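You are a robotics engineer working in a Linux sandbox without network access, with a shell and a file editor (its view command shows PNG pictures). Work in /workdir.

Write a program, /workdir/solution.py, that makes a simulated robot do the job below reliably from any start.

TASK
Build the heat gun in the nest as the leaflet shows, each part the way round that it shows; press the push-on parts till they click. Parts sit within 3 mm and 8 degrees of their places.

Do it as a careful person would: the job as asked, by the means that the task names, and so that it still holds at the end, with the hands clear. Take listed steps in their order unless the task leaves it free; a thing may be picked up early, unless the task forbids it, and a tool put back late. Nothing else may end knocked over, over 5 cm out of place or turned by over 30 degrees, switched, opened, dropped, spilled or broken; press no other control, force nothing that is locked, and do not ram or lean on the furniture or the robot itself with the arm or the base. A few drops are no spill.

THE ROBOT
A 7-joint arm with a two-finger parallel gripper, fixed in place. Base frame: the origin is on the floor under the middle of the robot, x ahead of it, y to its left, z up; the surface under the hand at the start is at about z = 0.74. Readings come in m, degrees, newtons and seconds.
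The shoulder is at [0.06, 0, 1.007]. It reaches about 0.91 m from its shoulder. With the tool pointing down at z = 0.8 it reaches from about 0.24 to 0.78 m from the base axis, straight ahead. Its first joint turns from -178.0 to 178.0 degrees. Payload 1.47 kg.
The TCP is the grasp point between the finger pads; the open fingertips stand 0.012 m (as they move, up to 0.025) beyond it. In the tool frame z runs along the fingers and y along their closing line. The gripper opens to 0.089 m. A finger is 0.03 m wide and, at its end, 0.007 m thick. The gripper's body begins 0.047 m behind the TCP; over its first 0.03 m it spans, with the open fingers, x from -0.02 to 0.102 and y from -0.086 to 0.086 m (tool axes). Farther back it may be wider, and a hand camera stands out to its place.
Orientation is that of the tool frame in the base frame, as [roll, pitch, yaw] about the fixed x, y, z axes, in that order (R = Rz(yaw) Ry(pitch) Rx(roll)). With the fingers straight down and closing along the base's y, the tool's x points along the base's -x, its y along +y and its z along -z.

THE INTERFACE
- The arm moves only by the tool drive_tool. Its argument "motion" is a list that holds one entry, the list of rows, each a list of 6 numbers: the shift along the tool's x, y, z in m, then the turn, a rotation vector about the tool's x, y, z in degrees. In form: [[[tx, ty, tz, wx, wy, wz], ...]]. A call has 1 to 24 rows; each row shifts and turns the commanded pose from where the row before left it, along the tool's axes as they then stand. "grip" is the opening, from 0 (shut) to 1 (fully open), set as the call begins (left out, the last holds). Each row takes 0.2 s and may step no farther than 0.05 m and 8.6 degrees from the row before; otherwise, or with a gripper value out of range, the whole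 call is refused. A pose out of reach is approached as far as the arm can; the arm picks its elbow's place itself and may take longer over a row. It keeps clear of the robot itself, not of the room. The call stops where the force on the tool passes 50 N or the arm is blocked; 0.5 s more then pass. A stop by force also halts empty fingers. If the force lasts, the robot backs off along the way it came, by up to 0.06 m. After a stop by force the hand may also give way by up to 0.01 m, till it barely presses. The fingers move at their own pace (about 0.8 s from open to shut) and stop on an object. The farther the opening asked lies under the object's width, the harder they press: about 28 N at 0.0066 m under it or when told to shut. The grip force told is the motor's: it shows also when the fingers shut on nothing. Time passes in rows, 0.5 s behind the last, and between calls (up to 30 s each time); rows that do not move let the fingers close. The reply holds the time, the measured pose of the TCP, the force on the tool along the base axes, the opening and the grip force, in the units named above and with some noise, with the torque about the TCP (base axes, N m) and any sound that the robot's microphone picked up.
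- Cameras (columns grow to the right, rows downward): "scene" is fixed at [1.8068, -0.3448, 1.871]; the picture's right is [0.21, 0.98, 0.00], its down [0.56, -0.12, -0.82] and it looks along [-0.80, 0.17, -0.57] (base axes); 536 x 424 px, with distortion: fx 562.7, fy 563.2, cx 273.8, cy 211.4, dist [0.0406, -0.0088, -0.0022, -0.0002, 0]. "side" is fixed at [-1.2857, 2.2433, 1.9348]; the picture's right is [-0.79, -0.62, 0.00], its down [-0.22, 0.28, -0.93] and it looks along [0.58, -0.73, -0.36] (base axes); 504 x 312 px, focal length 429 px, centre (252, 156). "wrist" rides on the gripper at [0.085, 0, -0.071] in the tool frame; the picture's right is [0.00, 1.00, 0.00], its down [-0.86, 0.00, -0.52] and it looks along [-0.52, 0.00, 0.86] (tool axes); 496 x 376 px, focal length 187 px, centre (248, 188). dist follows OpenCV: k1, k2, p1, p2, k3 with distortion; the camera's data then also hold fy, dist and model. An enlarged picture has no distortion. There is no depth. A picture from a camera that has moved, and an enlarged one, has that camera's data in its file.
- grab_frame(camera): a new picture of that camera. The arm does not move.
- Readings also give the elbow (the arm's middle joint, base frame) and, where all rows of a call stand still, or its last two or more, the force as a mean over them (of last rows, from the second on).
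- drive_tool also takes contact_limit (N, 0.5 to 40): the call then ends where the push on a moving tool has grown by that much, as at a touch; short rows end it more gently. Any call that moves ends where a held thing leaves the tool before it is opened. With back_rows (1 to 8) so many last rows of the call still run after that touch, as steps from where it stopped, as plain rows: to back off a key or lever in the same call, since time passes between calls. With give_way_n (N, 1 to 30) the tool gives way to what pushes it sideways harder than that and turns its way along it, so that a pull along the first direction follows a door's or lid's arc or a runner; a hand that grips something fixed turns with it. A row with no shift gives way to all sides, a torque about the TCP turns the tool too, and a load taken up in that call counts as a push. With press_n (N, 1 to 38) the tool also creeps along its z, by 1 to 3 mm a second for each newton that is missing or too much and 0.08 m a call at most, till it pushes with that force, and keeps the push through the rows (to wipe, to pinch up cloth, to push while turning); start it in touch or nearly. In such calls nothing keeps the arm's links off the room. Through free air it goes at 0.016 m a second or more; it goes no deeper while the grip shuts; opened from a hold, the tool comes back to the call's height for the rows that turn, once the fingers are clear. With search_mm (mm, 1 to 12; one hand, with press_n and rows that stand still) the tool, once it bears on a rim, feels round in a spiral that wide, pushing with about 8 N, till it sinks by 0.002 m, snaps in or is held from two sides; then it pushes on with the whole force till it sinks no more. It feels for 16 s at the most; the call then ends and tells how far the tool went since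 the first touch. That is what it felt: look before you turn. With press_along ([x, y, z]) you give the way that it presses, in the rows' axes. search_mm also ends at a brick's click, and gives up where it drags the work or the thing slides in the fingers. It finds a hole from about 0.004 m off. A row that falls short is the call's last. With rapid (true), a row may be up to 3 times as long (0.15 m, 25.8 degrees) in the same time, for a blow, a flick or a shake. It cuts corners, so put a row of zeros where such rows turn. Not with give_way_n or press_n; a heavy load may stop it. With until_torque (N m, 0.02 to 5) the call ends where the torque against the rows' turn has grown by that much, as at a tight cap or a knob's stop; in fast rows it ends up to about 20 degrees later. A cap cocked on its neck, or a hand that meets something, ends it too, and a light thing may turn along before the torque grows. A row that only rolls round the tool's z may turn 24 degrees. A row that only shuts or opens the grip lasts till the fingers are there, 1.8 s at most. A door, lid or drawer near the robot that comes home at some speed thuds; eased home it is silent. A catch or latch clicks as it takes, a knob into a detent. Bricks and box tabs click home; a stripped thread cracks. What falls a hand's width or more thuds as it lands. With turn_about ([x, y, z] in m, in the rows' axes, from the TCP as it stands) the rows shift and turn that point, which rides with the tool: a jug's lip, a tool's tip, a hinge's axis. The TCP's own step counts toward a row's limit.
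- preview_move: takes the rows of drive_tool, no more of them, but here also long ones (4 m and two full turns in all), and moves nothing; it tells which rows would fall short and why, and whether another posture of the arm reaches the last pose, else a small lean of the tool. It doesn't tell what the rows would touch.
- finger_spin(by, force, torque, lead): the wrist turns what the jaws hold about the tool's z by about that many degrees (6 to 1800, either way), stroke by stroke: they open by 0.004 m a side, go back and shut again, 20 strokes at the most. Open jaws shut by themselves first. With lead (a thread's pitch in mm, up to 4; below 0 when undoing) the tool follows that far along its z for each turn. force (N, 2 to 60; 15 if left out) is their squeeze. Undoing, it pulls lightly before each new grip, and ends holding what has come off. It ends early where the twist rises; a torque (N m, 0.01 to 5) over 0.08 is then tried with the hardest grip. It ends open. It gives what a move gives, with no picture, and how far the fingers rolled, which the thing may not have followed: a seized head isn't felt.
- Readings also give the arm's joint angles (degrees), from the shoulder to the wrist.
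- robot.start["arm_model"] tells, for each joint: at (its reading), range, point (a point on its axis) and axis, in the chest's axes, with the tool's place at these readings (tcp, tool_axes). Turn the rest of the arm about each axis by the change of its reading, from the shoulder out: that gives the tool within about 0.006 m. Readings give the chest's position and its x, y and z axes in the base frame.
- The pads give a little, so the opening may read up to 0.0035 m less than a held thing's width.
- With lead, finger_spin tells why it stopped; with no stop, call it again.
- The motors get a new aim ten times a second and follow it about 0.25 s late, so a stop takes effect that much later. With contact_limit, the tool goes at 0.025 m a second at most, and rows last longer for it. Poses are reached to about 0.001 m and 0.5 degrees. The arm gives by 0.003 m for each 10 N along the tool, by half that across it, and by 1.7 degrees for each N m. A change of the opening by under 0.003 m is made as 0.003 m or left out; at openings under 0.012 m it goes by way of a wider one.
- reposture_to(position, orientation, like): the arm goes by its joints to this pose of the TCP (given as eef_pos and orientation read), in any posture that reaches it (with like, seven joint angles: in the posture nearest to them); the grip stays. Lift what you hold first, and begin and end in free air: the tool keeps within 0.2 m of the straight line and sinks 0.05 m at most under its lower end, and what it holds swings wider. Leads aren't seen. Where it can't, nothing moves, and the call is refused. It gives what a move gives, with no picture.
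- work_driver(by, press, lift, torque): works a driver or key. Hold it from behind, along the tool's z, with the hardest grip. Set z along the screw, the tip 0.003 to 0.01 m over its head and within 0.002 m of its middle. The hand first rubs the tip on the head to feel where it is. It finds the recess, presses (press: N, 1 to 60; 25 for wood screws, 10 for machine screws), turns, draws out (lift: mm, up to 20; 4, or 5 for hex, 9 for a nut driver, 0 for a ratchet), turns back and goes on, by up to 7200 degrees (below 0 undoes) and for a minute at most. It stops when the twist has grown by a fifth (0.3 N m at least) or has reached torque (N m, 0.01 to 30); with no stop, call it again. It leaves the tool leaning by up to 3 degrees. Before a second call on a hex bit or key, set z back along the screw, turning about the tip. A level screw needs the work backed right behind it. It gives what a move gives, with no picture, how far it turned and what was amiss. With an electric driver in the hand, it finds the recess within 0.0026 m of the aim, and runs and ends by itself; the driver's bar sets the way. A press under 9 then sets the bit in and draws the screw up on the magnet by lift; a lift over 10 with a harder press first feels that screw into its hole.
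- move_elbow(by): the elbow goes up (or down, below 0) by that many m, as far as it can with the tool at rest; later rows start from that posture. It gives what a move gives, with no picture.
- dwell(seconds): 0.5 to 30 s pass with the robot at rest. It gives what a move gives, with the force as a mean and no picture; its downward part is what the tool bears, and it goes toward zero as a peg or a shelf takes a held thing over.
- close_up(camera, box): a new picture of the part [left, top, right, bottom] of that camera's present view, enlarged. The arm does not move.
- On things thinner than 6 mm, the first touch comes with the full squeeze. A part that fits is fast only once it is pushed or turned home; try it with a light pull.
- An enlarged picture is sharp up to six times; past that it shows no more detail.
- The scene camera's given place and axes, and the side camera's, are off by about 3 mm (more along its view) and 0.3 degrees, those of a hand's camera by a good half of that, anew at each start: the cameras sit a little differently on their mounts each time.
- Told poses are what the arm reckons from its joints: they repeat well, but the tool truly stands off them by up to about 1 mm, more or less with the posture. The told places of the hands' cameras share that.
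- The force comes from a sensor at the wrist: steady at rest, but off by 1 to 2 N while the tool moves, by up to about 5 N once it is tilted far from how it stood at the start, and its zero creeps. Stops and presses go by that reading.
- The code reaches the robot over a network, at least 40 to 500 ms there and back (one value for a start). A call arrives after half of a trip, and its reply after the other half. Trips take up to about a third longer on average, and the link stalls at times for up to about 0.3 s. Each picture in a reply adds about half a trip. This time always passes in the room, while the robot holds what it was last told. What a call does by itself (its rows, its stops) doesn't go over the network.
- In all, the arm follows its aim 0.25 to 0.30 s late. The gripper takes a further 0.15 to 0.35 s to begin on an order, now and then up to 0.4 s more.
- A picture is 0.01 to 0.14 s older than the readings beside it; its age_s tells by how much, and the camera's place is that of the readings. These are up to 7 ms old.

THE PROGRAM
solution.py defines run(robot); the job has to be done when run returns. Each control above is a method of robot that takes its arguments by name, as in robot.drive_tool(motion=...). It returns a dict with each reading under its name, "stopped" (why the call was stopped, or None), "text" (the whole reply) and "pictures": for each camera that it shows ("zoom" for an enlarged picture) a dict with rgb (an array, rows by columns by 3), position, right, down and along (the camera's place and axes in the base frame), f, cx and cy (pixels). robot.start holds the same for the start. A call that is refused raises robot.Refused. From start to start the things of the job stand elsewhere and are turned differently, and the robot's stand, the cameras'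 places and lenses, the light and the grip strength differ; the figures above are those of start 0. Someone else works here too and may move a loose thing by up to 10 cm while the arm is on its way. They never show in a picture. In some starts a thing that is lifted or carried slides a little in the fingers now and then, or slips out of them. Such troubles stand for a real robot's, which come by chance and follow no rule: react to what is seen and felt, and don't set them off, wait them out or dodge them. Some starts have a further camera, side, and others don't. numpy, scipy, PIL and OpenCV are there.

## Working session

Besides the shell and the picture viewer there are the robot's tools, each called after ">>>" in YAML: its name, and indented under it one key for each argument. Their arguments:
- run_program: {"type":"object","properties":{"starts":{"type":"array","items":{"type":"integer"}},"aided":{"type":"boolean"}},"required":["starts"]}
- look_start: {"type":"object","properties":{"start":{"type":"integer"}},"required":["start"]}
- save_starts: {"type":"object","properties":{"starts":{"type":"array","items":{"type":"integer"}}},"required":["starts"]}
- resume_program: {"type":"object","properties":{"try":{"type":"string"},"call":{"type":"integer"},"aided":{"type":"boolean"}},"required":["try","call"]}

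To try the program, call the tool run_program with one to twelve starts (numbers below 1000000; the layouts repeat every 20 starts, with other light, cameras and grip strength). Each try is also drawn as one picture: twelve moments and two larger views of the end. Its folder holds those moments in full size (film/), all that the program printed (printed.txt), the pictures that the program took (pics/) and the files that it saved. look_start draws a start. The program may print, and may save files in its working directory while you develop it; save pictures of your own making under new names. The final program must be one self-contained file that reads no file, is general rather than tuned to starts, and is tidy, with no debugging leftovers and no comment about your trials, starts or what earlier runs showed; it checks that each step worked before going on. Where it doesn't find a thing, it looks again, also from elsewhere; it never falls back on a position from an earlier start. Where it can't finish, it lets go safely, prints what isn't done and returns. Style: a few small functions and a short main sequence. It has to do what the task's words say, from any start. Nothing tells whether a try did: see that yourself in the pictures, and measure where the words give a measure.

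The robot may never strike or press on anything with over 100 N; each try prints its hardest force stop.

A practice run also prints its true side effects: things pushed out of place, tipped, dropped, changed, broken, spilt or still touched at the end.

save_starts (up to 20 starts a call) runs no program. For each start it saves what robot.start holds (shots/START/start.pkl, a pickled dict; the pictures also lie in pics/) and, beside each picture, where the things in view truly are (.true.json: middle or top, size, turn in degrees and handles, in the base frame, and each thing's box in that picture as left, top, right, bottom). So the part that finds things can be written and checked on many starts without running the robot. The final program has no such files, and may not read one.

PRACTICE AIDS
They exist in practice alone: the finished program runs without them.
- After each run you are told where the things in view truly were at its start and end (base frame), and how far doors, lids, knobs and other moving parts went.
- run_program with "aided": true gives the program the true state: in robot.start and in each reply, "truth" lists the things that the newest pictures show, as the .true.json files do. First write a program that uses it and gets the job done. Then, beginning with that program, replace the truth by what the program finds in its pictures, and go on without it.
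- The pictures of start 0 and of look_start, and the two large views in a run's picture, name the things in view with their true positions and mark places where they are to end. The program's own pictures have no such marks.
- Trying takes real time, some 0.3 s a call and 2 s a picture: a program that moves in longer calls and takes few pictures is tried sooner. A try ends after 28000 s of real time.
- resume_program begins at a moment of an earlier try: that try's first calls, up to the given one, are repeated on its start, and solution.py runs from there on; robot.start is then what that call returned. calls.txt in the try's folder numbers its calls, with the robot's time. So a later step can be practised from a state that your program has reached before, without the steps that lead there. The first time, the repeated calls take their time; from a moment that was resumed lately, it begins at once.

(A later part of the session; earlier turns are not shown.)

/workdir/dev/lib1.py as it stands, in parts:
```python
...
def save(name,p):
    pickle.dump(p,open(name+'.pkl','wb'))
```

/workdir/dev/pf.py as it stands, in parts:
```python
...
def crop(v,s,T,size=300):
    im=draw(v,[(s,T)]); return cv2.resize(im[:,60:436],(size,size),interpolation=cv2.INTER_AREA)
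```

```bash
cd /workdir && cat src/g_building.py
```

```text
# ---------------------------------------------------------------- building

SEARCH = [(0, 0), (0.8, 0), (-0.8, 0), (0, 0.7), (0, -0.7), (1.6, 0), (-1.6, 0), (1.1, 1.2), (-1.1, 1.2), (-1.1, -1.2), (1.1, -1.2)]


def measure_hold(bench):
    """Measures how the load sits in the fingers, and tells how far it has moved in them. Most likely it slides up or down."""
    arm, part = bench.arm, bench.arm.load
    view = arm.view(apply(arm.tool @ arm.held, part.shape.centre), 2 * part.shape.radius + 15)
    tool = view.fingers[1]
    upright = tool @ swing(Z, -tool[2, :3] * [1, 0, 1])
    T, _ = locate(part.shape, tool @ arm.held, [view], (0.35, 0.2, 0.9, 0.5, 2, 0.5), (2, 0.5, 5, 1, 10, 1), bench.known(), upright)
    arm.held, before = inv(tool) @ T, arm.held
    return norm((arm.held - before) @ np.r_[part.shape.centre, 1])


def sight(bench, thing, goal, point, size, gap=None, sides=(0,), least=0.8 * SURE):
    """Measures a thing from overhead, on the way to a pose of the load (or of the bare tool), and again from there."""
    arm, views = bench.arm, []
    for side in sides:
        tool = goal @ inv(arm.held)
        aside = bench.raised(pose(*side * tool[:3, 1] - 75 * unit(tool[:3, 0] * [1, 1, 0])) @ tool)
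        bench.travel(aside if strain(aside, arm.shoulder) < np.inf and bench.leaflet_room(aside) > 15 else bench.raised(tool), gap)
        views.append(arm.view(point, size))
    if arm.load:
        measure_hold(bench)
    bench.travel(goal @ inv(arm.held))
    if len(sides) == 1:
        views.append(arm.view(point, size))
    guess, slack, loose = thing.pose, (3, 3, 1, 0.5, 0.5, 5), (8, 8, 1, 0.5, 0.5, 10)
    if thing.seated and thing.large:
        x, y, _, _, _, yaw = unpose(inv(bench.nest.pose) @ guess)
        guess, slack, loose = bench.nest.pose @ pose(x, y, rz=yaw), (1.5, 1.5, 0.4, 0.25, 0.25, 1), (5, 5, 2, 2, 2, 3)
    elif thing.seated:
        slack, loose = (1.5, 1.5, 1, 1, 1, 1), (5,) * 6
    T, _ = locate(thing.shape, guess, views, slack, loose, bench.known(), bench.nest.pose)
    views = [view for view in views if edge_count(thing.shape, T, [view], bench.known()) > 15] or views
    if max(match(view, thing.shape, T, bench.known()) for view in (views if thing.seated else views[-1:])) < least:
        raise Lost(thing)
    return T


def take(bench, part, move):
    """Looks at the part once more, and takes it up as planned."""
    arm, part.pose = bench.arm, move.source
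    gap = open_gap(move.width, move.spread)
    rise = apply(part.pose, part.shape.corners)[:, 2].max() - apply(part.pose @ move.grasp, hand(gap))[:, 2].min()
    part.pose = sight(bench, part, pose(z=rise + 12) @ part.pose @ move.grasp, part.centre, 2 * part.shape.radius + 15, gap)
    tool = part.pose @ move.grasp
    arm.settle(pose(z=rise + 2) @ tool, Z)
    arm.line(tool, 3, contact_limit=6)
    if norm(arm.tool[:3, 3] - tool[:3, 3]) > 2.5:
        raise Trouble("the fingers met something")
    x, _, z, _, ry, _ = unpose(inv(arm.tool) @ tool)
    arm.grip(0)
    if not -4 < arm.gap - move.width < 1.5:
        raise Trouble("the grip missed")
    arm.load, arm.held = part, pose(x, 0, z, 0, ry, 0) @ inv(move.grasp)
    part.origin, part.seated, part.clicked = part.pose, False, False
    if part.push is not None:
        draw_off(bench, part)


def draw_off(bench, part):
    """Pulls the load straight off its base if it is part way on."""
    way, rest = way_in(bench, part), apply(bench.seat(part), part.shape.centre) - part.centre
    if norm(np.cross(rest, way)) < 12 and -5 < rest @ way < part.depth:
        bench.arm.line(pose(*(rest @ way - part.depth - 2) * way) @ bench.arm.aim, 3, contact_limit=15)


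def let_go(bench, spread):
    arm, part = bench.arm, bench.arm.load
    part.pose, arm.load, arm.held = arm.tool @ arm.held, None, pose()
    arm.grip(open_gap(arm.gap, spread))


def lay_down(bench, goal):
    """Stands the load on the table or in the rack."""
    arm, part = bench.arm, bench.arm.load
    bench.travel(pose(z=35) @ goal @ inv(arm.held))
    measure_hold(bench)
    tool = goal @ inv(arm.held)
    for limit in 2.5, 5:
        if arm.tool[2, 3] > tool[2, 3] + 2:
            arm.line(pose(z=-1.5) @ tool, 3, contact_limit=limit)
    let_go(bench, 5.5)
    part.pose = goal


def way_in(bench, part):
    return bench.nest.pose[:3, :3] @ (-Z if part.push is None else part.push)


def entry(bench, part, turn, back):
    """The tool's pose that holds the load so far before its seat."""
    return pose(*-back * way_in(bench, part)) @ bench.seat(part) @ turn @ inv(bench.arm.held)


def line_up(bench, part, turn):
    """Brings the load over the place where it enters, and measures its base and the hold there."""
    arm, base, way = bench.arm, bench.things[part.base], way_in(bench, part)
    above = pose(z=6 if way[2] < -0.5 else 45) @ entry(bench, part, turn, part.depth + 2) @ arm.held
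    if part.base == "heater":
        seen = sight(bench, base, above, apply(base.pose, 105 * Z), 75, sides=(60, -60))
    elif part.name == "upper half":
        bench.travel(above @ inv(arm.held))
        seen = base.pose
    else:
        seen = sight(bench, base, above, apply(bench.seat(part), part.shape.centre) + 12 * way, max(120 if part.push is None else 75, 2 * part.shape.radius))
    bench.shift(base, seen)
    measure_hold(bench)


def lack(bench, part, turn):
    """How far the load still has to go to its seat."""
    return way_in(bench, part) @ (entry(bench, part, turn, 0) - bench.arm.tool)[:3, 3]


def offsets(bench, part):
    """Small shifts across the way in, to be tried in turn: first along the line of sight, where the eye is least sure."""
    way = way_in(bench, part)
    side = unit(np.cross(way, bench.arm.tool[:3, :3] @ (apply(bench.arm.held, part.shape.centre) - CAMERA)))
    return [pose(*a * np.cross(side, way) + b * side) for a, b in SEARCH]


def press_on(bench, part):
    """Presses the load onto its seat. True if it has clicked, or rests there and needs a harder push than the grip can give."""
    arm = bench.arm
    with suppress(Lost):
        arm.press_home(way_in(bench, part), (10, 18) if part.large else (10, 20, 30, 38))
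        return arm.clicked or part.large or part.push[2] and measure_hold(bench) > 1.5
    return True


def insert(bench, part, turn, short):
    """Brings the load to `short` of its seat, or presses it on; where it catches, tries again a little aside."""
    arm, way = bench.arm, way_in(bench, part)
    for aside in offsets(bench, part):
        arm.settle(aside @ entry(bench, part, turn, part.depth + 2), way)
        arm.line(aside @ entry(bench, part, turn, short - 0.7), 1.5, contact_limit=5)
        if part.push is None and lack(bench, part, turn) < max(short + 2.5, 5.5):
            return
        if part.push is not None and lack(bench, part, turn) < min(7.5, 0.3 * part.depth + 3.5):
            if press_on(bench, part):
                return
        arm.line(aside @ entry(bench, part, turn, part.depth + 3), 3)
        measure_hold(bench)
    raise Trouble(f"the {part.name} does not go in")


def follow_motor(bench):
    """Measures how far the motor, and with it the housing, has been pushed along."""
    motor, housing = bench.things["motor"], bench.things["lower half"]
    view = bench.arm.view(motor.centre, 70)
    T, _ = locate(motor.shape, motor.pose, [view], (3, 1, 0.2, 0.1, 0.1, 1), (8, 1.5, 0.2, 0.1, 0.1, 2), bench.known(), bench.nest.pose)
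    bench.shift(housing, T @ inv(motor.pose) @ housing.pose)
    motor.pose = T


def thread_wheel(bench, wheel, turn):
    """Slides the wheel onto the shaft. The light housing gives way rather than pushes back, so the eye tells how far it is on."""
    arm, way = bench.arm, way_in(bench, wheel)
    for aside in offsets(bench, wheel):
        arm.line(entry(bench, wheel, turn, wheel.depth + 3), 3)
        follow_motor(bench)
        measure_hold(bench)
        aside, rest = pose(z=0.3) @ aside, wheel.depth + 1
        arm.settle(aside @ entry(bench, wheel, turn, rest), way)
        for attempt in range(5):
            start, goal = (aside @ entry(bench, wheel, turn, back) for back in (rest, max(rest - 6, 1)))
            stir = 1.1 * (attempt == 1 and rest > wheel.depth - 3)
            rows = between(start, goal, 0.8 - 0.45 * stir)
            arm.follow([pose(*stir * (np.cos(0.7 * i) * Z + np.sin(0.7 * i) * np.cross(way, Z))) @ T for i, T in enumerate(rows)], contact_limit=3)
            follow_motor(bench)
            rest, before = lack(bench, wheel, turn), rest
            if rest < 2.8:
                return
            if attempt and rest > before - 1.5:
                break
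        arm.line(aside @ entry(bench, wheel, turn, wheel.depth + 3), 2)
        line_up(bench, wheel, turn)
    raise Trouble("the wheel does not go on")


def squeeze_wheel(bench):
    """Presses the wheel home with one finger on its hub and the other behind the vane ring."""
    arm, housing = bench.arm, bench.things["lower half"]
    grasp = min([pose(63.7, 0, 21.2, ry=-10) @ pose(rz=side) @ DOWN for side in (90, -90)], key=lambda T: strain(housing.pose @ T, arm.shoulder))
    bench.shift(housing, sight(bench, housing, housing.pose @ grasp @ pose(z=-35), apply(housing.pose, [70, 0, 0]), 130, 78.8))
    for along in 0, -1.2, 1.2:
        tool = housing.pose @ pose(along) @ grasp
        arm.settle(tool @ pose(z=-28), Z)
        arm.line(tool, 2, contact_limit=5)
        if arm.tool[2, 3] < tool[2, 3] + 4:
            arm.grip(0)
            arm.press_home(housing.pose[:3, 0], (4, 10, 18, 26, 34))
            arm.grip(78.8)
            break
    arm.line(arm.aim @ pose(z=-30), 3)
    true_up(bench)


def press_down(bench, part):
    """Presses a part home with the shut fingertips."""
    arm, top = bench.arm, apply(part.pose, (95, 0, 29) if part.large else part.shape.middle * 2)
    tool = from_posture(top + finger_tip(0) * Z, (0, 0, 0), arm.shoulder)
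    bench.travel(pose(z=15) @ tool, 0.1)
    arm.line(pose(z=-3) @ tool, 1.5, contact_limit=5)
    arm.press_home(-Z, (20, 30, 38))


def true_up(bench):
    """Measures the housing, and slides it back to its place in the nest if it has been pushed out of it."""
    arm, housing, lid = bench.arm, bench.things["lower half"], bench.things["upper half"]
    grasp = min([pose(43, 0, -6, rz=side) @ DOWN @ pose(z=-finger_tip(58)) for side in (0, 180)], key=lambda T: strain(bench.nest.pose @ T, arm.shoulder))
    for allowed in 1, 1.2, 1.5, 2.2:
        bench.shift(housing, sight(bench, lid if lid.seated else housing, pose(z=45) @ housing.pose @ grasp, apply(housing.pose, [70, -20, 0]), 170, 72))
        x, y, z, _, _, yaw = unpose(inv(bench.nest.pose) @ housing.pose)
        if max(abs(x), abs(y), abs(y + 3 * yaw), z - 1) < allowed:
            return
        arm.line(housing.pose @ grasp, 4, contact_limit=6)
        arm.grip(55)
        arm.line(bench.nest.pose @ grasp, 1, contact_limit=8)
        arm.grip(66)
        bench.shift(housing, bench.nest.pose)
    raise Trouble("the housing does not sit in the nest")


def plan_seating(bench, part):
    goal, way = bench.seat(part), way_in(bench, part)
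    path = [-back * way for back in (part.depth / 2, part.depth + 2)] if abs(way[2]) < 0.5 else []
    return plan_move(part, [goal @ T for T in part.alike], bench.relief(part.centre, part), bench.relief(goal[:3, 3], part),
                     bench.arm.shoulder, path, 6 * (part.push is None))


def ways_to_lay(part, keeping):
    """Ways to lay a part down, each as a cost, poses and yaws: righted, on another side, or, at the cost `keeping`, just turned round."""
    def way_off(T):
        return min(angle(T[2, :3], (part.seat @ U)[2, :3]) for U in part.alike)

    same = min([part.pose @ U for U in part.alike], key=lambda T: round(abs(T[2, 1]), 1))
    ways = [(keeping, [settled(part.shape, same)], range(120, 241, 30))]
    for rest, tilt in product(part.rests, (0, 15, 25, 35)):
        gain = way_off(same) - way_off(rest)
        if gain > 25 or part.turns == 1 and gain > -15 and angle(rest[2, :3], same[2, :3]) > 30:
            ways.append((3 + way_off(rest) / 45 + tilt / 15 + 10 * (gain < 25), tipped(part.shape, rest, tilt), range(0, 360, 30)))
    return sorted(ways, key=lambda way: way[0])


def plan_turning(bench, part, keeping):
    """The best move that lays the part on a free spot."""
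    here, shoulder, best = bench.relief(part.centre, part), bench.arm.shoulder, NO_MOVE
    for spot in islice(bench.free_spots(part), 2):
        there, swept = bench.relief(spot, part), bearing(spot - shoulder) - bearing(part.centre - shoulder)
        for cost, poses, yaws in ways_to_lay(part, keeping):
            move = plan_move(part, [pose(*spot, rz=swept + yaw) @ T for T in poses for yaw in yaws], here, there, shoulder)
            if move.merit - cost > best.merit:
                best = move._replace(merit=move.merit - cost)
            if best.merit > 0:
                return best
    return best


def lay_anew(bench, part, move):
    if move is NO_MOVE:
        raise Trouble(f"the {part.name} can't be taken up")
    take(bench, part, move)
    lay_down(bench, move.goal)
    part.pose = pose(*part.centre[:2], bench.table) @ settled(part.shape, part.pose)


def clear_muzzle(bench):
    """Moves aside the small parts that the gun's front end would come to hang over."""
    planes = MUZZLE_ROOM.faces[0] @ inv(bench.nest.pose)
    for part in bench.parts:
        if not part.seated and part.name not in RACK_PLACES and (planes @ np.r_[part.centre, 1]).max() < part.shape.radius < 50:
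            lay_anew(bench, part, plan_turning(bench, part, 0))


def build_in(bench, part):
    """Carries a part to its seat, or, if no grasp does that well, lays it down another way."""
    if part.name == "heater":
        clear_muzzle(bench)
    if part.name == "upper half" and norm(part.centre - bench.nest.centre) > 120:
        true_up(bench)
    arm, move = bench.arm, plan_seating(bench, part)
    turning = plan_turning(bench, part, 10 if part.origin is None else 24) if move.merit < 1 else NO_MOVE
    if turning.merit >= move.merit:
        return lay_anew(bench, part, turning)
    take(bench, part, move)
    turn, arm.clicked = inv(bench.seat(part)) @ move.goal, False
    line_up(bench, part, turn)
    if part.name == "fan wheel":
        thread_wheel(bench, part, turn)
    else:
        insert(bench, part, turn, move.short)
    let_go(bench, 2.2)
    part.seated, part.clicked = True, arm.clicked
    bench.shift(part, bench.seat(part))


def drive_home(bench, part):
    """Presses a push-on part that has not clicked yet."""
    try:
        if part.name == "fan wheel":
            squeeze_wheel(bench)
        elif part.push[2]:
            press_down(bench, part)
    finally:
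        part.clicked = bench.arm.clicked


def check_seat(bench, part):
    """Looks whether a part sits in its place, and in doubt again from all sides. If it does not, it counts as loose again."""
    if part.large and part.done:
        return true_up(bench)
    tool = from_posture(part.centre, (0, 0, bench.arm.twist_posture()[2].clip(-150, 150)), bench.arm.shoulder)
    tool[2, 3] = bench.nest.pose[2, 3] + 80
    T, within = None, 3 + 3 * part.clicked
    with suppress(Lost):
        T = sight(bench, part, tool, part.centre, 2 * part.shape.radius + 15, FULL_GAP, least=1.3 * SURE)
    if T is None or not bench.sits(part, T, within):
        if part.done:
            true_up(bench)
        T = bench.examine(part, part.centre, 15, part.pose)
    if T is None:
        raise Lost(part)
    if not bench.sits(part, T, within + 1) or not (part.done or part.name == "fan wheel"):
        part.pose, part.seated = T, False


def recover(bench, trouble, part):
    """Frees the hand after a mishap, and finds again what was lost."""
    arm, lost = bench.arm, getattr(trouble, "thing", part)
    hints = []
    if arm.load is lost and isinstance(trouble, Lost):
        hints = [lost.origin]
        let_go(bench, 0)
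    elif arm.load:
        lay_down(bench, arm.load.origin)
    else:
        arm.grip(open_gap(arm.gap, 2.2))
    arm.line(bench.raised(arm.aim))
    bench.find_again(lost, hints)


def fit_part(bench, part):
    """Builds a part in unless it is in already, checks it, and starts over after a mishap. An earlier part may be the cause."""
    trouble, earlier = None, bench.parts[:bench.parts.index(part)]
    for attempt in range(9):
        try:
            if trouble:
                recover(bench, trouble, part)
            trouble = None
            for other in earlier:
                if not other.done or attempt == 3 and part in bench.inner:
                    fit_part(bench, other)
            bench.straighten()
            if not part.seated:
                build_in(bench, part)
            if part.seated and not part.done:
                drive_home(bench, part)
            if part.seated:
                check_seat(bench, part)
            if part.done:
                return
        except Trouble as mishap:
            trouble = mishap
    raise Hopeless(f"the {part.name} could not be fitted")


def stand_clear(bench):
    """Puts down whatever is in the hand, and lifts the hand away."""
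    arm = bench.arm
    with suppress(Trouble):
        if arm.load:
            lay_down(bench, arm.load.origin)
    with suppress(Trouble):
        if arm.load:
            arm.line(pose(z=-300) @ arm.aim, 5, contact_limit=4)
            let_go(bench, 5)
        arm.line(pose(z=40) @ bench.raised(arm.aim))


def run(robot):
    bench = Bench(Arm(robot))
    try:
        bench.survey()
        for part in 2 * bench.inner + 2 * bench.outer:  # each second round looks the work over
            fit_part(bench, part)
    except (Hopeless, Trouble) as reason:
        print(f"Stopped: {reason}. Not fitted:", ", ".join(part.name for part in bench.parts if not part.done))
    stand_clear(bench)
```

>>> run_program:
  starts: [87,88,89,90,91,92,93,94]

```text
start 87: the program ran to its end; ended at 1610 s after 707 calls; force stops 0; side effects: none; picture: runs/049_start87/film.png
truly, at the start (base frame, m): lower housing half middle [0.415, -0.279, 0.758], turned -86.0 degrees; air grille middle [0.624, -0.487, 0.774], turned -8.0 degrees; vane ring middle [0.617, -0.53, 0.774], turned -11.0 degrees; heater cartridge middle [0.692, -0.481, 0.772], turned -15.0 degrees; fan motor middle [0.6, -0.212, 0.767], turned -28.0 degrees; ceramic cutout middle [0.34, 0.017, 0.754], turned -11.0 degrees; trigger switch middle [0.697, 0.182, 0.754], turned -53.0 degrees; speed board middle [0.506, 0.104, 0.754], turned -177.0 degrees; block capacitor middle [0.424, 0.121, 0.754], turned -12.0 degrees; mains inlet middle [0.605, 0.172, 0.755], turned 1.0 degrees; trigger middle [0.68, 0.076, 0.751], turned 169.0 degrees; fan wheel middle [0.583, -0.289, 0.748], turned -73.0 degrees; upper housing half middle [0.505, 0.387, 0.759], turned -115.0 degrees; heat shield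 middle [0.635, -0.421, 0.778], turned -99.0 degrees; spot nozzle middle [0.682, -0.278, 0.755], turned 95.0 degrees; grip pad middle [0.325, -0.468, 0.745], turned 47.0 degrees
truly, at the end (base frame, m): lower housing half middle [0.494, -0.046, 0.783], turned -90.0 degrees; air grille middle [0.564, 0.042, 0.793], turned -179.0 degrees; vane ring middle [0.565, -0.05, 0.793], turned 180.0 degrees; fan motor middle [0.565, -0.015, 0.793], turned 180.0 degrees; ceramic cutout middle [0.523, -0.036, 0.792], turned -105.0 degrees; trigger switch middle [0.5, -0.022, 0.792], turned 75.0 degrees; speed board middle [0.462, -0.02, 0.792], turned -105.0 degrees; block capacitor middle [0.434, -0.012, 0.792], turned -105.0 degrees; mains inlet middle [0.413, -0.006, 0.793], turned -105.0 degrees; trigger middle [0.493, -0.047, 0.793], turned -104.0 degrees; fan wheel middle [0.565, 0.009, 0.793], turned 0.0 degrees; upper housing half middle [0.494, -0.046, 0.813], turned -90.0 degrees; heat shield middle [0.565, -0.148, 0.793], turned 51.0 degrees; spot nozzle middle [0.565, -0.201, 0.793], turned 0.0 degrees; grip pad middle [0.477, -0.024, 0.819], turned 90.0 degrees; heat knob middle [0.565, -0.027, 0.83], turned -23.0 degrees

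start 88: the program ran to its end; ended at 1391 s after 689 calls; force stops 0; side effects: none; picture: runs/049_start88/film.png
truly, at the start (base frame, m): lower housing half middle [0.367, -0.052, 0.758], turned -89.0 degrees; air grille middle [0.545, -0.232, 0.774], turned 10.0 degrees; vane ring middle [0.552, -0.275, 0.774], turned 7.0 degrees; heater cartridge middle [0.608, -0.205, 0.772], turned 3.0 degrees; fan motor middle [0.283, 0.084, 0.767], turned -104.0 degrees; ceramic cutout middle [0.425, 0.31, 0.754], turned 80.0 degrees; trigger switch middle [0.285, 0.222, 0.754], turned 89.0 degrees; speed board middle [0.601, 0.309, 0.754], turned 78.0 degrees; block capacitor middle [0.281, 0.17, 0.754], turned 129.0 degrees; mains inlet middle [0.298, 0.509, 0.755], turned 135.0 degrees; trigger middle [0.308, 0.297, 0.751], turned -97.0 degrees; fan wheel middle [0.342, -0.387, 0.748], turned 133.0 degrees; upper housing half middle [0.481, 0.45, 0.759], turned -81.0 degrees; heat shield middle [0.536, -0.165, 0.778], turned -81.0 degrees; spot nozzle middle [0.551, -0.029, 0.755], turned 75.0 degrees; grip pad middle [0.303, -0.212, 0.745], turned 15.0 degrees
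truly, at the end (base frame, m): lower housing half middle [0.444, 0.154, 0.783], turned -90.0 degrees; air grille middle [0.516, 0.242, 0.793], turned -179.0 degrees; vane ring middle [0.515, 0.151, 0.793], turned 0.0 degrees; heater cartridge middle [0.515, 0.073, 0.794], turned 171.0 degrees; fan motor middle [0.515, 0.186, 0.793], turned -180.0 degrees; ceramic cutout middle [0.473, 0.164, 0.792], turned 75.0 degrees; trigger switch middle [0.45, 0.179, 0.792], turned 75.0 degrees; speed board middle [0.412, 0.181, 0.792], turned -105.0 degrees; block capacitor middle [0.384, 0.188, 0.792], turned 75.0 degrees; mains inlet middle [0.363, 0.194, 0.793], turned -105.0 degrees; trigger middle [0.443, 0.154, 0.793], turned -104.0 degrees; fan wheel middle [0.515, 0.21, 0.793], turned 0.0 degrees; upper housing half middle [0.444, 0.154, 0.813], turned -90.0 degrees; heat shield middle [0.515, 0.052, 0.793], turned 113.0 degrees; spot nozzle middle [0.515, -0.001, 0.792], turned 0.0 degrees; grip pad middle [0.427, 0.177, 0.819], turned 90.0 degrees

start 89: the program ran to its end; ended at 1564 s after 703 calls; force stops 0; side effects: none; picture: runs/049_start89/film.png
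truly, at the start (base frame, m): lower housing half middle [0.387, -0.228, 0.758], turned -91.0 degrees; air grille middle [0.564, -0.403, 0.774], turned -2.0 degrees; vane ring middle [0.561, -0.447, 0.774], turned -5.0 degrees; heater cartridge middle [0.63, -0.39, 0.772], turned -9.0 degrees; fan motor middle [0.531, -0.215, 0.767], turned -126.0 degrees; ceramic cutout middle [0.39, 0.162, 0.754], turned 6.0 degrees; trigger switch middle [0.624, 0.004, 0.754], turned 144.0 degrees; speed board middle [0.291, 0.342, 0.754], turned 4.0 degrees; block capacitor middle [0.537, 0.131, 0.754], turned -170.0 degrees; mains inlet middle [0.442, 0.152, 0.755], turned 52.0 degrees; trigger middle [0.262, 0.094, 0.751], turned 98.0 degrees; fan wheel middle [0.622, -0.137, 0.748], turned 67.0 degrees; upper housing half middle [0.546, 0.346, 0.759], turned 73.0 degrees; heat shield middle [0.567, -0.336, 0.778], turned -93.0 degrees; spot nozzle middle [0.386, -0.444, 0.755], turned -162.0 degrees; grip pad middle [0.573, -0.562, 0.745], turned -56.0 degrees
truly, at the end (base frame, m): lower housing half middle [0.444, 0.004, 0.783], turned -90.0 degrees; air grille middle [0.515, 0.092, 0.793], turned -178.0 degrees; trigger middle [0.442, 0.003, 0.793], turned -103.0 degrees; upper housing half middle [0.444, 0.004, 0.813], turned -90.0 degrees; heat shield middle [0.514, -0.098, 0.793], turned 51.0 degrees; spot nozzle middle [0.513, -0.152, 0.792], turned 0.0 degrees; grip pad middle [0.426, 0.026, 0.819], turned 90.0 degrees; heat knob middle [0.514, 0.023, 0.83], turned 179.0 degrees; leaflet middle [0.795, -0.08, 0.873], turned -94.0 degrees

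start 90: the program ran to its end; ended at 1697 s after 736 calls; force stops 0; side effects: none; picture: runs/049_start90/film.png
truly, at the start (base frame, m): lower housing half middle [0.47, -0.177, 0.758], turned -88.0 degrees; air grille middle [0.641, -0.378, 0.774], turned 3.0 degrees; vane ring middle [0.642, -0.422, 0.774], turned 0.0 degrees; heater cartridge middle [0.706, -0.359, 0.772], turned -3.0 degrees; fan motor middle [0.671, -0.125, 0.767], turned -3.0 degrees; ceramic cutout middle [0.599, 0.241, 0.754], turned 66.0 degrees; trigger switch middle [0.427, 0.289, 0.754], turned -99.0 degrees; speed board middle [0.375, -0.025, 0.754], turned -137.0 degrees; block capacitor middle [0.74, 0.047, 0.754], turned 176.0 degrees; mains inlet middle [0.516, 0.25, 0.755], turned 106.0 degrees; trigger middle [0.678, 0.26, 0.751], turned -61.0 degrees; fan wheel middle [0.801, -0.269, 0.748], turned 178.0 degrees; upper housing half middle [0.657, 0.437, 0.759], turned 165.0 degrees; heat shield middle [0.639, -0.311, 0.778], turned -88.0 degrees; spot nozzle middle [0.49, -0.441, 0.755], turned 156.0 degrees; grip pad middle [0.379, -0.349, 0.745], turned -129.0 degrees
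truly, at the end (base frame, m): lower housing half middle [0.544, 0.055, 0.783], turned -90.0 degrees; trigger middle [0.543, 0.054, 0.793], turned -103.0 degrees; upper housing half middle [0.544, 0.055, 0.813], turned -90.0 degrees; heat shield middle [0.614, -0.048, 0.793], turned 52.0 degrees; spot nozzle middle [0.614, -0.1, 0.792], turned 0.0 degrees; grip pad middle [0.526, 0.077, 0.819], turned -90.0 degrees; heat knob middle [0.614, 0.074, 0.83], turned 10.0 degrees; leaflet middle [0.917, 0.023, 0.873], turned -95.0 degrees

start 91: the program ran to its end; ended at 1770 s after 781 calls; force stops 0; side effects: none; picture: runs/049_start91/film.png
truly, at the start (base frame, m): lower housing half middle [0.417, -0.012, 0.758], turned -90.0 degrees; air grille middle [0.665, -0.21, 0.774], turned 19.0 degrees; vane ring middle [0.678, -0.252, 0.774], turned 16.0 degrees; heater cartridge middle [0.722, -0.173, 0.772], turned 12.0 degrees; ceramic cutout middle [0.318, 0.435, 0.754], turned 72.0 degrees; trigger switch middle [0.406, 0.397, 0.754], turned 154.0 degrees; speed board middle [0.67, 0.247, 0.754], turned 53.0 degrees; block capacitor middle [0.422, 0.656, 0.754], turned -156.0 degrees; mains inlet middle [0.446, 0.604, 0.755], turned 53.0 degrees; trigger middle [0.461, 0.465, 0.751], turned 117.0 degrees; upper housing half middle [0.618, 0.513, 0.759], turned 77.0 degrees; heat shield middle [0.644, -0.146, 0.778], turned -72.0 degrees; grip pad middle [0.66, -0.024, 0.745], turned -8.0 degrees
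truly, at the end (base frame, m): lower housing half middle [0.495, 0.205, 0.783], turned -90.0 degrees; heater cartridge middle [0.565, 0.123, 0.794], turned 171.0 degrees; trigger middle [0.493, 0.205, 0.793], turned -106.0 degrees; upper housing half middle [0.495, 0.205, 0.813], turned -90.0 degrees; heat shield middle [0.565, 0.103, 0.793], turned 103.0 degrees; spot nozzle middle [0.565, 0.05, 0.792], turned -180.0 degrees; grip pad middle [0.477, 0.227, 0.819], turned 90.0 degrees; heat knob middle [0.565, 0.224, 0.83], turned -157.0 degrees; leaflet middle [0.852, 0.153, 0.873], turned -79.0 degrees

start 92: the program ran to its end; ended at 1760 s after 735 calls; force stops 0; side effects: none; picture: runs/049_start92/film.png
truly, at the start (base frame, m): lower housing half middle [0.431, -0.129, 0.758], turned -89.0 degrees; air grille middle [0.621, -0.321, 0.774], turned 8.0 degrees; vane ring middle [0.626, -0.365, 0.774], turned 5.0 degrees; heater cartridge middle [0.685, -0.296, 0.772], turned 2.0 degrees; fan motor middle [0.568, -0.152, 0.767], turned -168.0 degrees; ceramic cutout middle [0.413, 0.466, 0.754], turned -40.0 degrees; trigger switch middle [0.363, 0.288, 0.754], turned -97.0 degrees; speed board middle [0.445, 0.561, 0.754], turned 115.0 degrees; block capacitor middle [0.334, 0.109, 0.754], turned -58.0 degrees; mains inlet middle [0.721, 0.216, 0.755], turned 154.0 degrees; trigger middle [0.403, 0.39, 0.751], turned -44.0 degrees; fan wheel middle [0.668, -0.458, 0.748], turned 92.0 degrees; upper housing half middle [0.622, 0.484, 0.759], turned 171.0 degrees; heat shield middle [0.613, -0.255, 0.778], turned -83.0 degrees; spot nozzle middle [0.667, -0.131, 0.755], turned 120.0 degrees; grip pad middle [0.464, -0.407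, 0.745], turned 73.0 degrees
truly, at the end (base frame, m): lower housing half middle [0.494, 0.104, 0.783], turned -90.0 degrees; air grille middle [0.565, 0.192, 0.793], turned -178.0 degrees; vane ring middle [0.566, 0.101, 0.793], turned -180.0 degrees; heater cartridge middle [0.565, 0.023, 0.794], turned 9.0 degrees; fan motor middle [0.565, 0.136, 0.793], turned -180.0 degrees; ceramic cutout middle [0.523, 0.114, 0.792], turned -105.0 degrees; trigger switch middle [0.5, 0.128, 0.792], turned -105.0 degrees; speed board middle [0.462, 0.13, 0.792], turned -105.0 degrees; block capacitor middle [0.434, 0.138, 0.792], turned -105.0 degrees; mains inlet middle [0.413, 0.144, 0.793], turned -106.0 degrees; trigger middle [0.493, 0.103, 0.793], turned -102.0 degrees; fan wheel middle [0.565, 0.16, 0.793], turned -180.0 degrees; upper housing half middle [0.494, 0.104, 0.813], turned -90.0 degrees; heat shield middle [0.565, 0.002, 0.793], turned 70.0 degrees; spot nozzle middle [0.565, -0.051, 0.792], turned 0.0 degrees; grip pad middle [0.477, 0.126, 0.819], turned 90.0 degrees

start 93: the program ran to its end; ended at 1407 s after 701 calls; force stops 0; side effects: none; picture: runs/049_start93/film.png
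truly, at the start (base frame, m): lower housing half middle [0.441, -0.157, 0.758], turned -86.0 degrees; air grille middle [0.658, -0.349, 0.774], turned -4.0 degrees; vane ring middle [0.654, -0.392, 0.774], turned -7.0 degrees; heater cartridge middle [0.725, -0.338, 0.772], turned -11.0 degrees; fan motor middle [0.415, -0.45, 0.767], turned 169.0 degrees; ceramic cutout middle [0.369, 0.243, 0.754], turned -55.0 degrees; trigger switch middle [0.48, 0.225, 0.754], turned -125.0 degrees; speed board middle [0.509, 0.287, 0.754], turned -75.0 degrees; block capacitor middle [0.524, 0.356, 0.754], turned 115.0 degrees; mains inlet middle [0.438, 0.476, 0.755], turned -36.0 degrees; trigger middle [0.316, 0.142, 0.751], turned -66.0 degrees; fan wheel middle [0.518, -0.329, 0.748], turned 0.0 degrees; upper housing half middle [0.687, 0.431, 0.759], turned 83.0 degrees; heat shield middle [0.664, -0.282, 0.778], turned -95.0 degrees; spot nozzle middle [0.655, -0.149, 0.755], turned 120.0 degrees; grip pad middle [0.422, -0.312, 0.745], turned 3.0 degrees
truly, at the end (base frame, m): lower housing half middle [0.495, 0.054, 0.783], turned -90.0 degrees; air grille middle [0.567, 0.142, 0.793], turned -177.0 degrees; heater cartridge middle [0.565, -0.028, 0.794], turned 174.0 degrees; fan motor middle [0.566, 0.086, 0.793], turned 180.0 degrees; speed board middle [0.463, 0.08, 0.792], turned -105.0 degrees; mains inlet middle [0.413, 0.094, 0.793], turned -105.0 degrees; trigger middle [0.494, 0.053, 0.793], turned -101.0 degrees; fan wheel middle [0.566, 0.11, 0.793], turned 0.0 degrees; upper housing half middle [0.495, 0.054, 0.813], turned -90.0 degrees; heat shield middle [0.565, -0.048, 0.793], turned 129.0 degrees; spot nozzle middle [0.565, -0.102, 0.792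], turned -1.0 degrees; grip pad middle [0.478, 0.076, 0.819], turned 90.0 degrees; heat knob middle [0.566, 0.073, 0.832], turned 173.0 degrees; leaflet middle [0.85, 0.05, 0.873], turned -98.0 degrees

start 94: the program ran to its end; ended at 1718 s after 775 calls; force stops 0; side effects: none; picture: runs/049_start94/film.png
truly, at the start (base frame, m): lower housing half middle [0.582, -0.239, 0.758], turned 1.0 degrees; air grille middle [0.611, -0.483, 0.774], turned 21.0 degrees; vane ring middle [0.626, -0.524, 0.774], turned 18.0 degrees; heater cartridge middle [0.668, -0.445, 0.772], turned 14.0 degrees; fan motor middle [0.416, -0.304, 0.767], turned 49.0 degrees; ceramic cutout middle [0.425, 0.132, 0.754], turned -63.0 degrees; trigger switch middle [0.437, 0.34, 0.754], turned -7.0 degrees; speed board middle [0.675, 0.006, 0.754], turned 178.0 degrees; block capacitor middle [0.339, -0.164, 0.754], turned 129.0 degrees; mains inlet middle [0.537, 0.133, 0.755], turned -129.0 degrees; trigger middle [0.627, 0.139, 0.751], turned -24.0 degrees; fan wheel middle [0.464, -0.507, 0.748], turned -169.0 degrees; upper housing half middle [0.587, 0.33, 0.759], turned -172.0 degrees; heat shield middle [0.589, -0.42, 0.778], turned -70.0 degrees; spot nozzle middle [0.457, -0.413, 0.755], turned -75.0 degrees; grip pad middle [0.397, -0.413, 0.745], turned 5.0 degrees
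truly, at the end (base frame, m): lower housing half middle [0.494, -0.046, 0.783], turned -90.0 degrees; trigger middle [0.492, -0.046, 0.793], turned -103.0 degrees; upper housing half middle [0.494, -0.046, 0.813], turned -90.0 degrees; heat shield middle [0.564, -0.148, 0.793], turned 117.0 degrees; spot nozzle middle [0.564, -0.201, 0.792], turned 0.0 degrees; grip pad middle [0.476, -0.024, 0.819], turned 90.0 degrees; heat knob middle [0.564, -0.026, 0.83], turned 129.0 degrees; leaflet middle [0.857, 0.014, 0.873], turned -100.0 degrees
```

```bash
cd /workdir && for d in runs/049*; do echo "== $d"; ls $d | tr '\n' ' '; echo; cat $d/printed.txt | tail -5; grep -ciE "click" $d/calls.txt; grep -iE "left the tool|thud" $d/calls.txt | cut -c1-200 | head; done; head -5 runs/049_start87/calls.txt
```

```text
== runs/049_start87
calls.txt film film.png pics printed.txt solution.py 
0
== runs/049_start88
calls.txt film film.png pics printed.txt solution.py 
0
== runs/049_start89
calls.txt film film.png pics printed.txt solution.py 
0
== runs/049_start90
calls.txt film film.png pics printed.txt solution.py 
0
== runs/049_start91
calls.txt film film.png pics printed.txt solution.py 
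0
== runs/049_start92
calls.txt film film.png pics printed.txt solution.py 
0
== runs/049_start93
calls.txt film film.png pics printed.txt solution.py 
0
== runs/049_start94
calls.txt film film.png pics printed.txt solution.py 
0
1 6.3 s drive_tool
2 7.6 s drive_tool
3 9.3 s reposture_to
4 14.9 s drive_tool
5 15.2 s close_up
```

View /workdir/runs/049_start87/film.png

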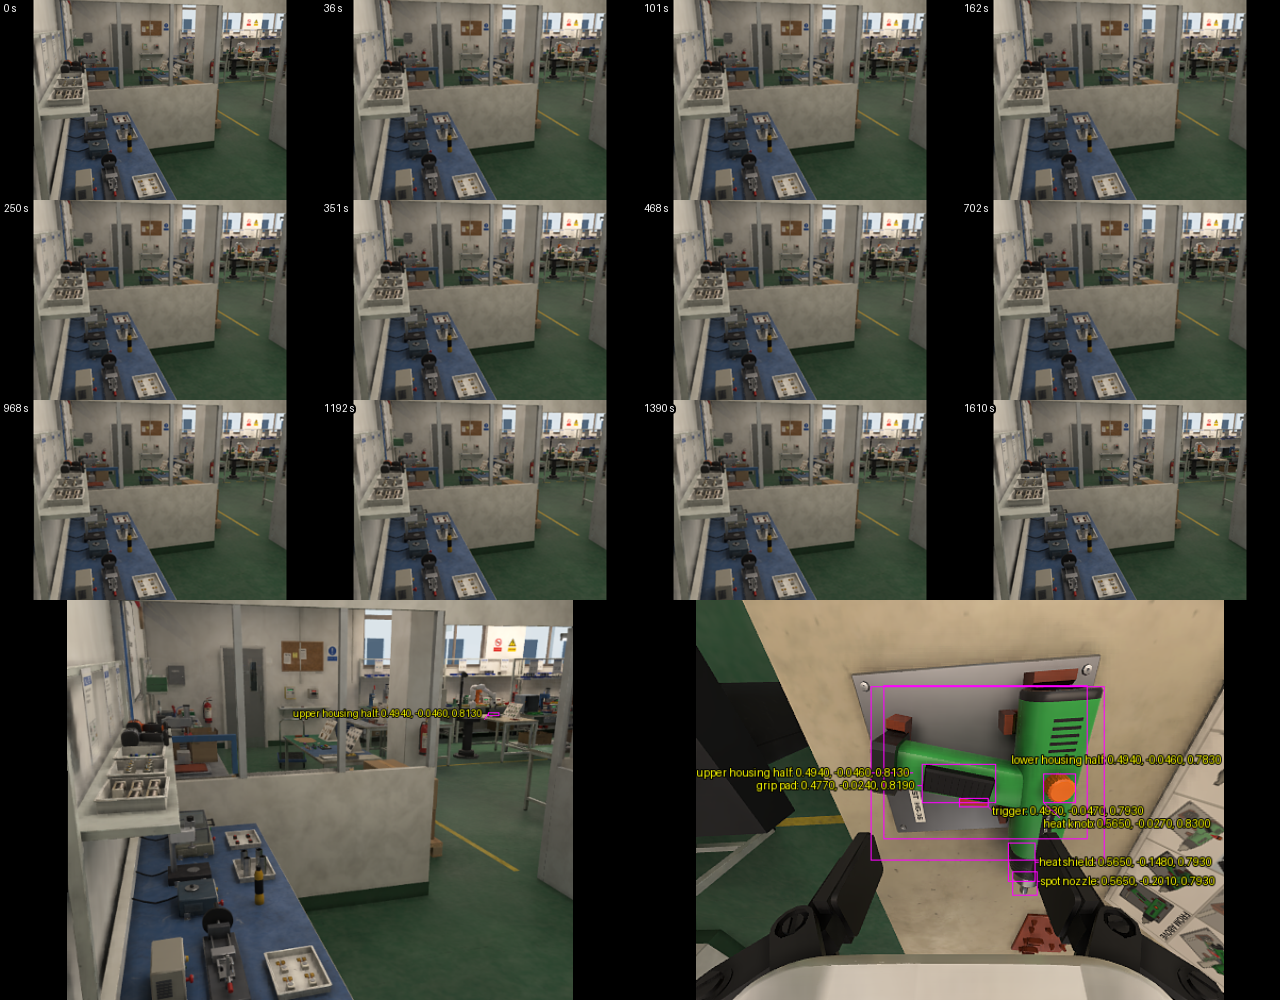

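```bash
cd /workdir && python - <<'E'
from PIL import Image
import glob
ims=[]
for s in (88,89,90,91,92,93,94):
    im=Image.open(f'runs/049_start{s}/film.png'); w,h=im.size
    ims.append(im.crop((w//2,600,w,h)))
W,H=ims[0].size
out=Image.new('RGB',(W*3,H*3))
for i,im in enumerate(ims): out.paste(im,((i%3)*W,(i//3)*H))
out.save('v/a.png'); print(out.size)
E
ls runs/049_start93/pics | tail -30; ls runs/049_start93/film; tail -60 runs/049_start93/calls.txt | tr '\n' ';'
```

```text
(1920, 1200)
710_zoom.json
710_zoom.png
719_zoom.json
719_zoom.png
721_zoom.json
721_zoom.png
723_zoom.json
723_zoom.png
725_zoom.json
725_zoom.png
732_zoom.json
732_zoom.png
734_zoom.json
734_zoom.png
736_zoom.json
736_zoom.png
738_zoom.json
738_zoom.png
740_zoom.json
740_zoom.png
742_zoom.json
742_zoom.png
745_zoom.json
745_zoom.png
747_zoom.json
747_zoom.png
749_zoom.json
749_zoom.png
751_zoom.json
751_zoom.png
00_0s.png
01_73s.png
02_110s.png
03_170s.png
04_239s.png
05_336s.png
06_418s.png
07_631s.png
08_781s.png
09_1072s.png
10_1254s.png
11_1407s.png
642 1314.7 s close_up;643 1317.5 s drive_tool;644 1319.5 s reposture_to;645 1326.0 s drive_tool;646 1326.1 s close_up;647 1328.6 s drive_tool;648 1328.7 s close_up;649 1330.3 s drive_tool;650 1331.5 s drive_tool;651 1332.7 s drive_tool;652 1334.0 s drive_tool;653 1336.0 s drive_tool;654 1341.6 s drive_tool;655 1345.4 s drive_tool;656 1345.5 s close_up;657 1345.6 s close_up;658 1349.0 s drive_tool;659 1349.1 s close_up;660 1350.6 s close_up;661 1352.0 s drive_tool;662 1353.4 s drive_tool;663 1354.9 s drive_tool;664 1356.3 s drive_tool;665 1357.8 s drive_tool;666 1359.2 s drive_tool;667 1360.0 s drive_tool;668 1362.7 s drive_tool;669 1362.8 s close_up;670 1364.8 s drive_tool;671 1364.9 s close_up;672 1368.3 s drive_tool;673 1368.4 s close_up;674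 1370.5 s drive_tool;675 1370.6 s close_up;676 1374.0 s drive_tool;677 1375.5 s drive_tool;678 1377.3 s drive_tool;679 1379.4 s drive_tool;680 1380.4 s drive_tool;681 1382.9 s drive_tool;682 1382.9 s close_up;683 1385.0 s drive_tool;684 1385.1 s close_up;685 1388.7 s drive_tool;686 1388.7 s close_up;687 1390.8 s drive_tool;688 1390.9 s close_up;689 1393.4 s drive_tool;690 1393.5 s close_up;691 1395.6 s drive_tool;692 1395.7 s close_up;693 1398.9 s drive_tool;694 1399.0 s close_up;695 1401.0 s drive_tool;696 1401.1 s close_up;697 1403.6 s drive_tool;698 1403.7 s close_up;699 1405.7 s drive_tool;700 1405.8 s close_up;701 1407.0 s drive_tool;
```

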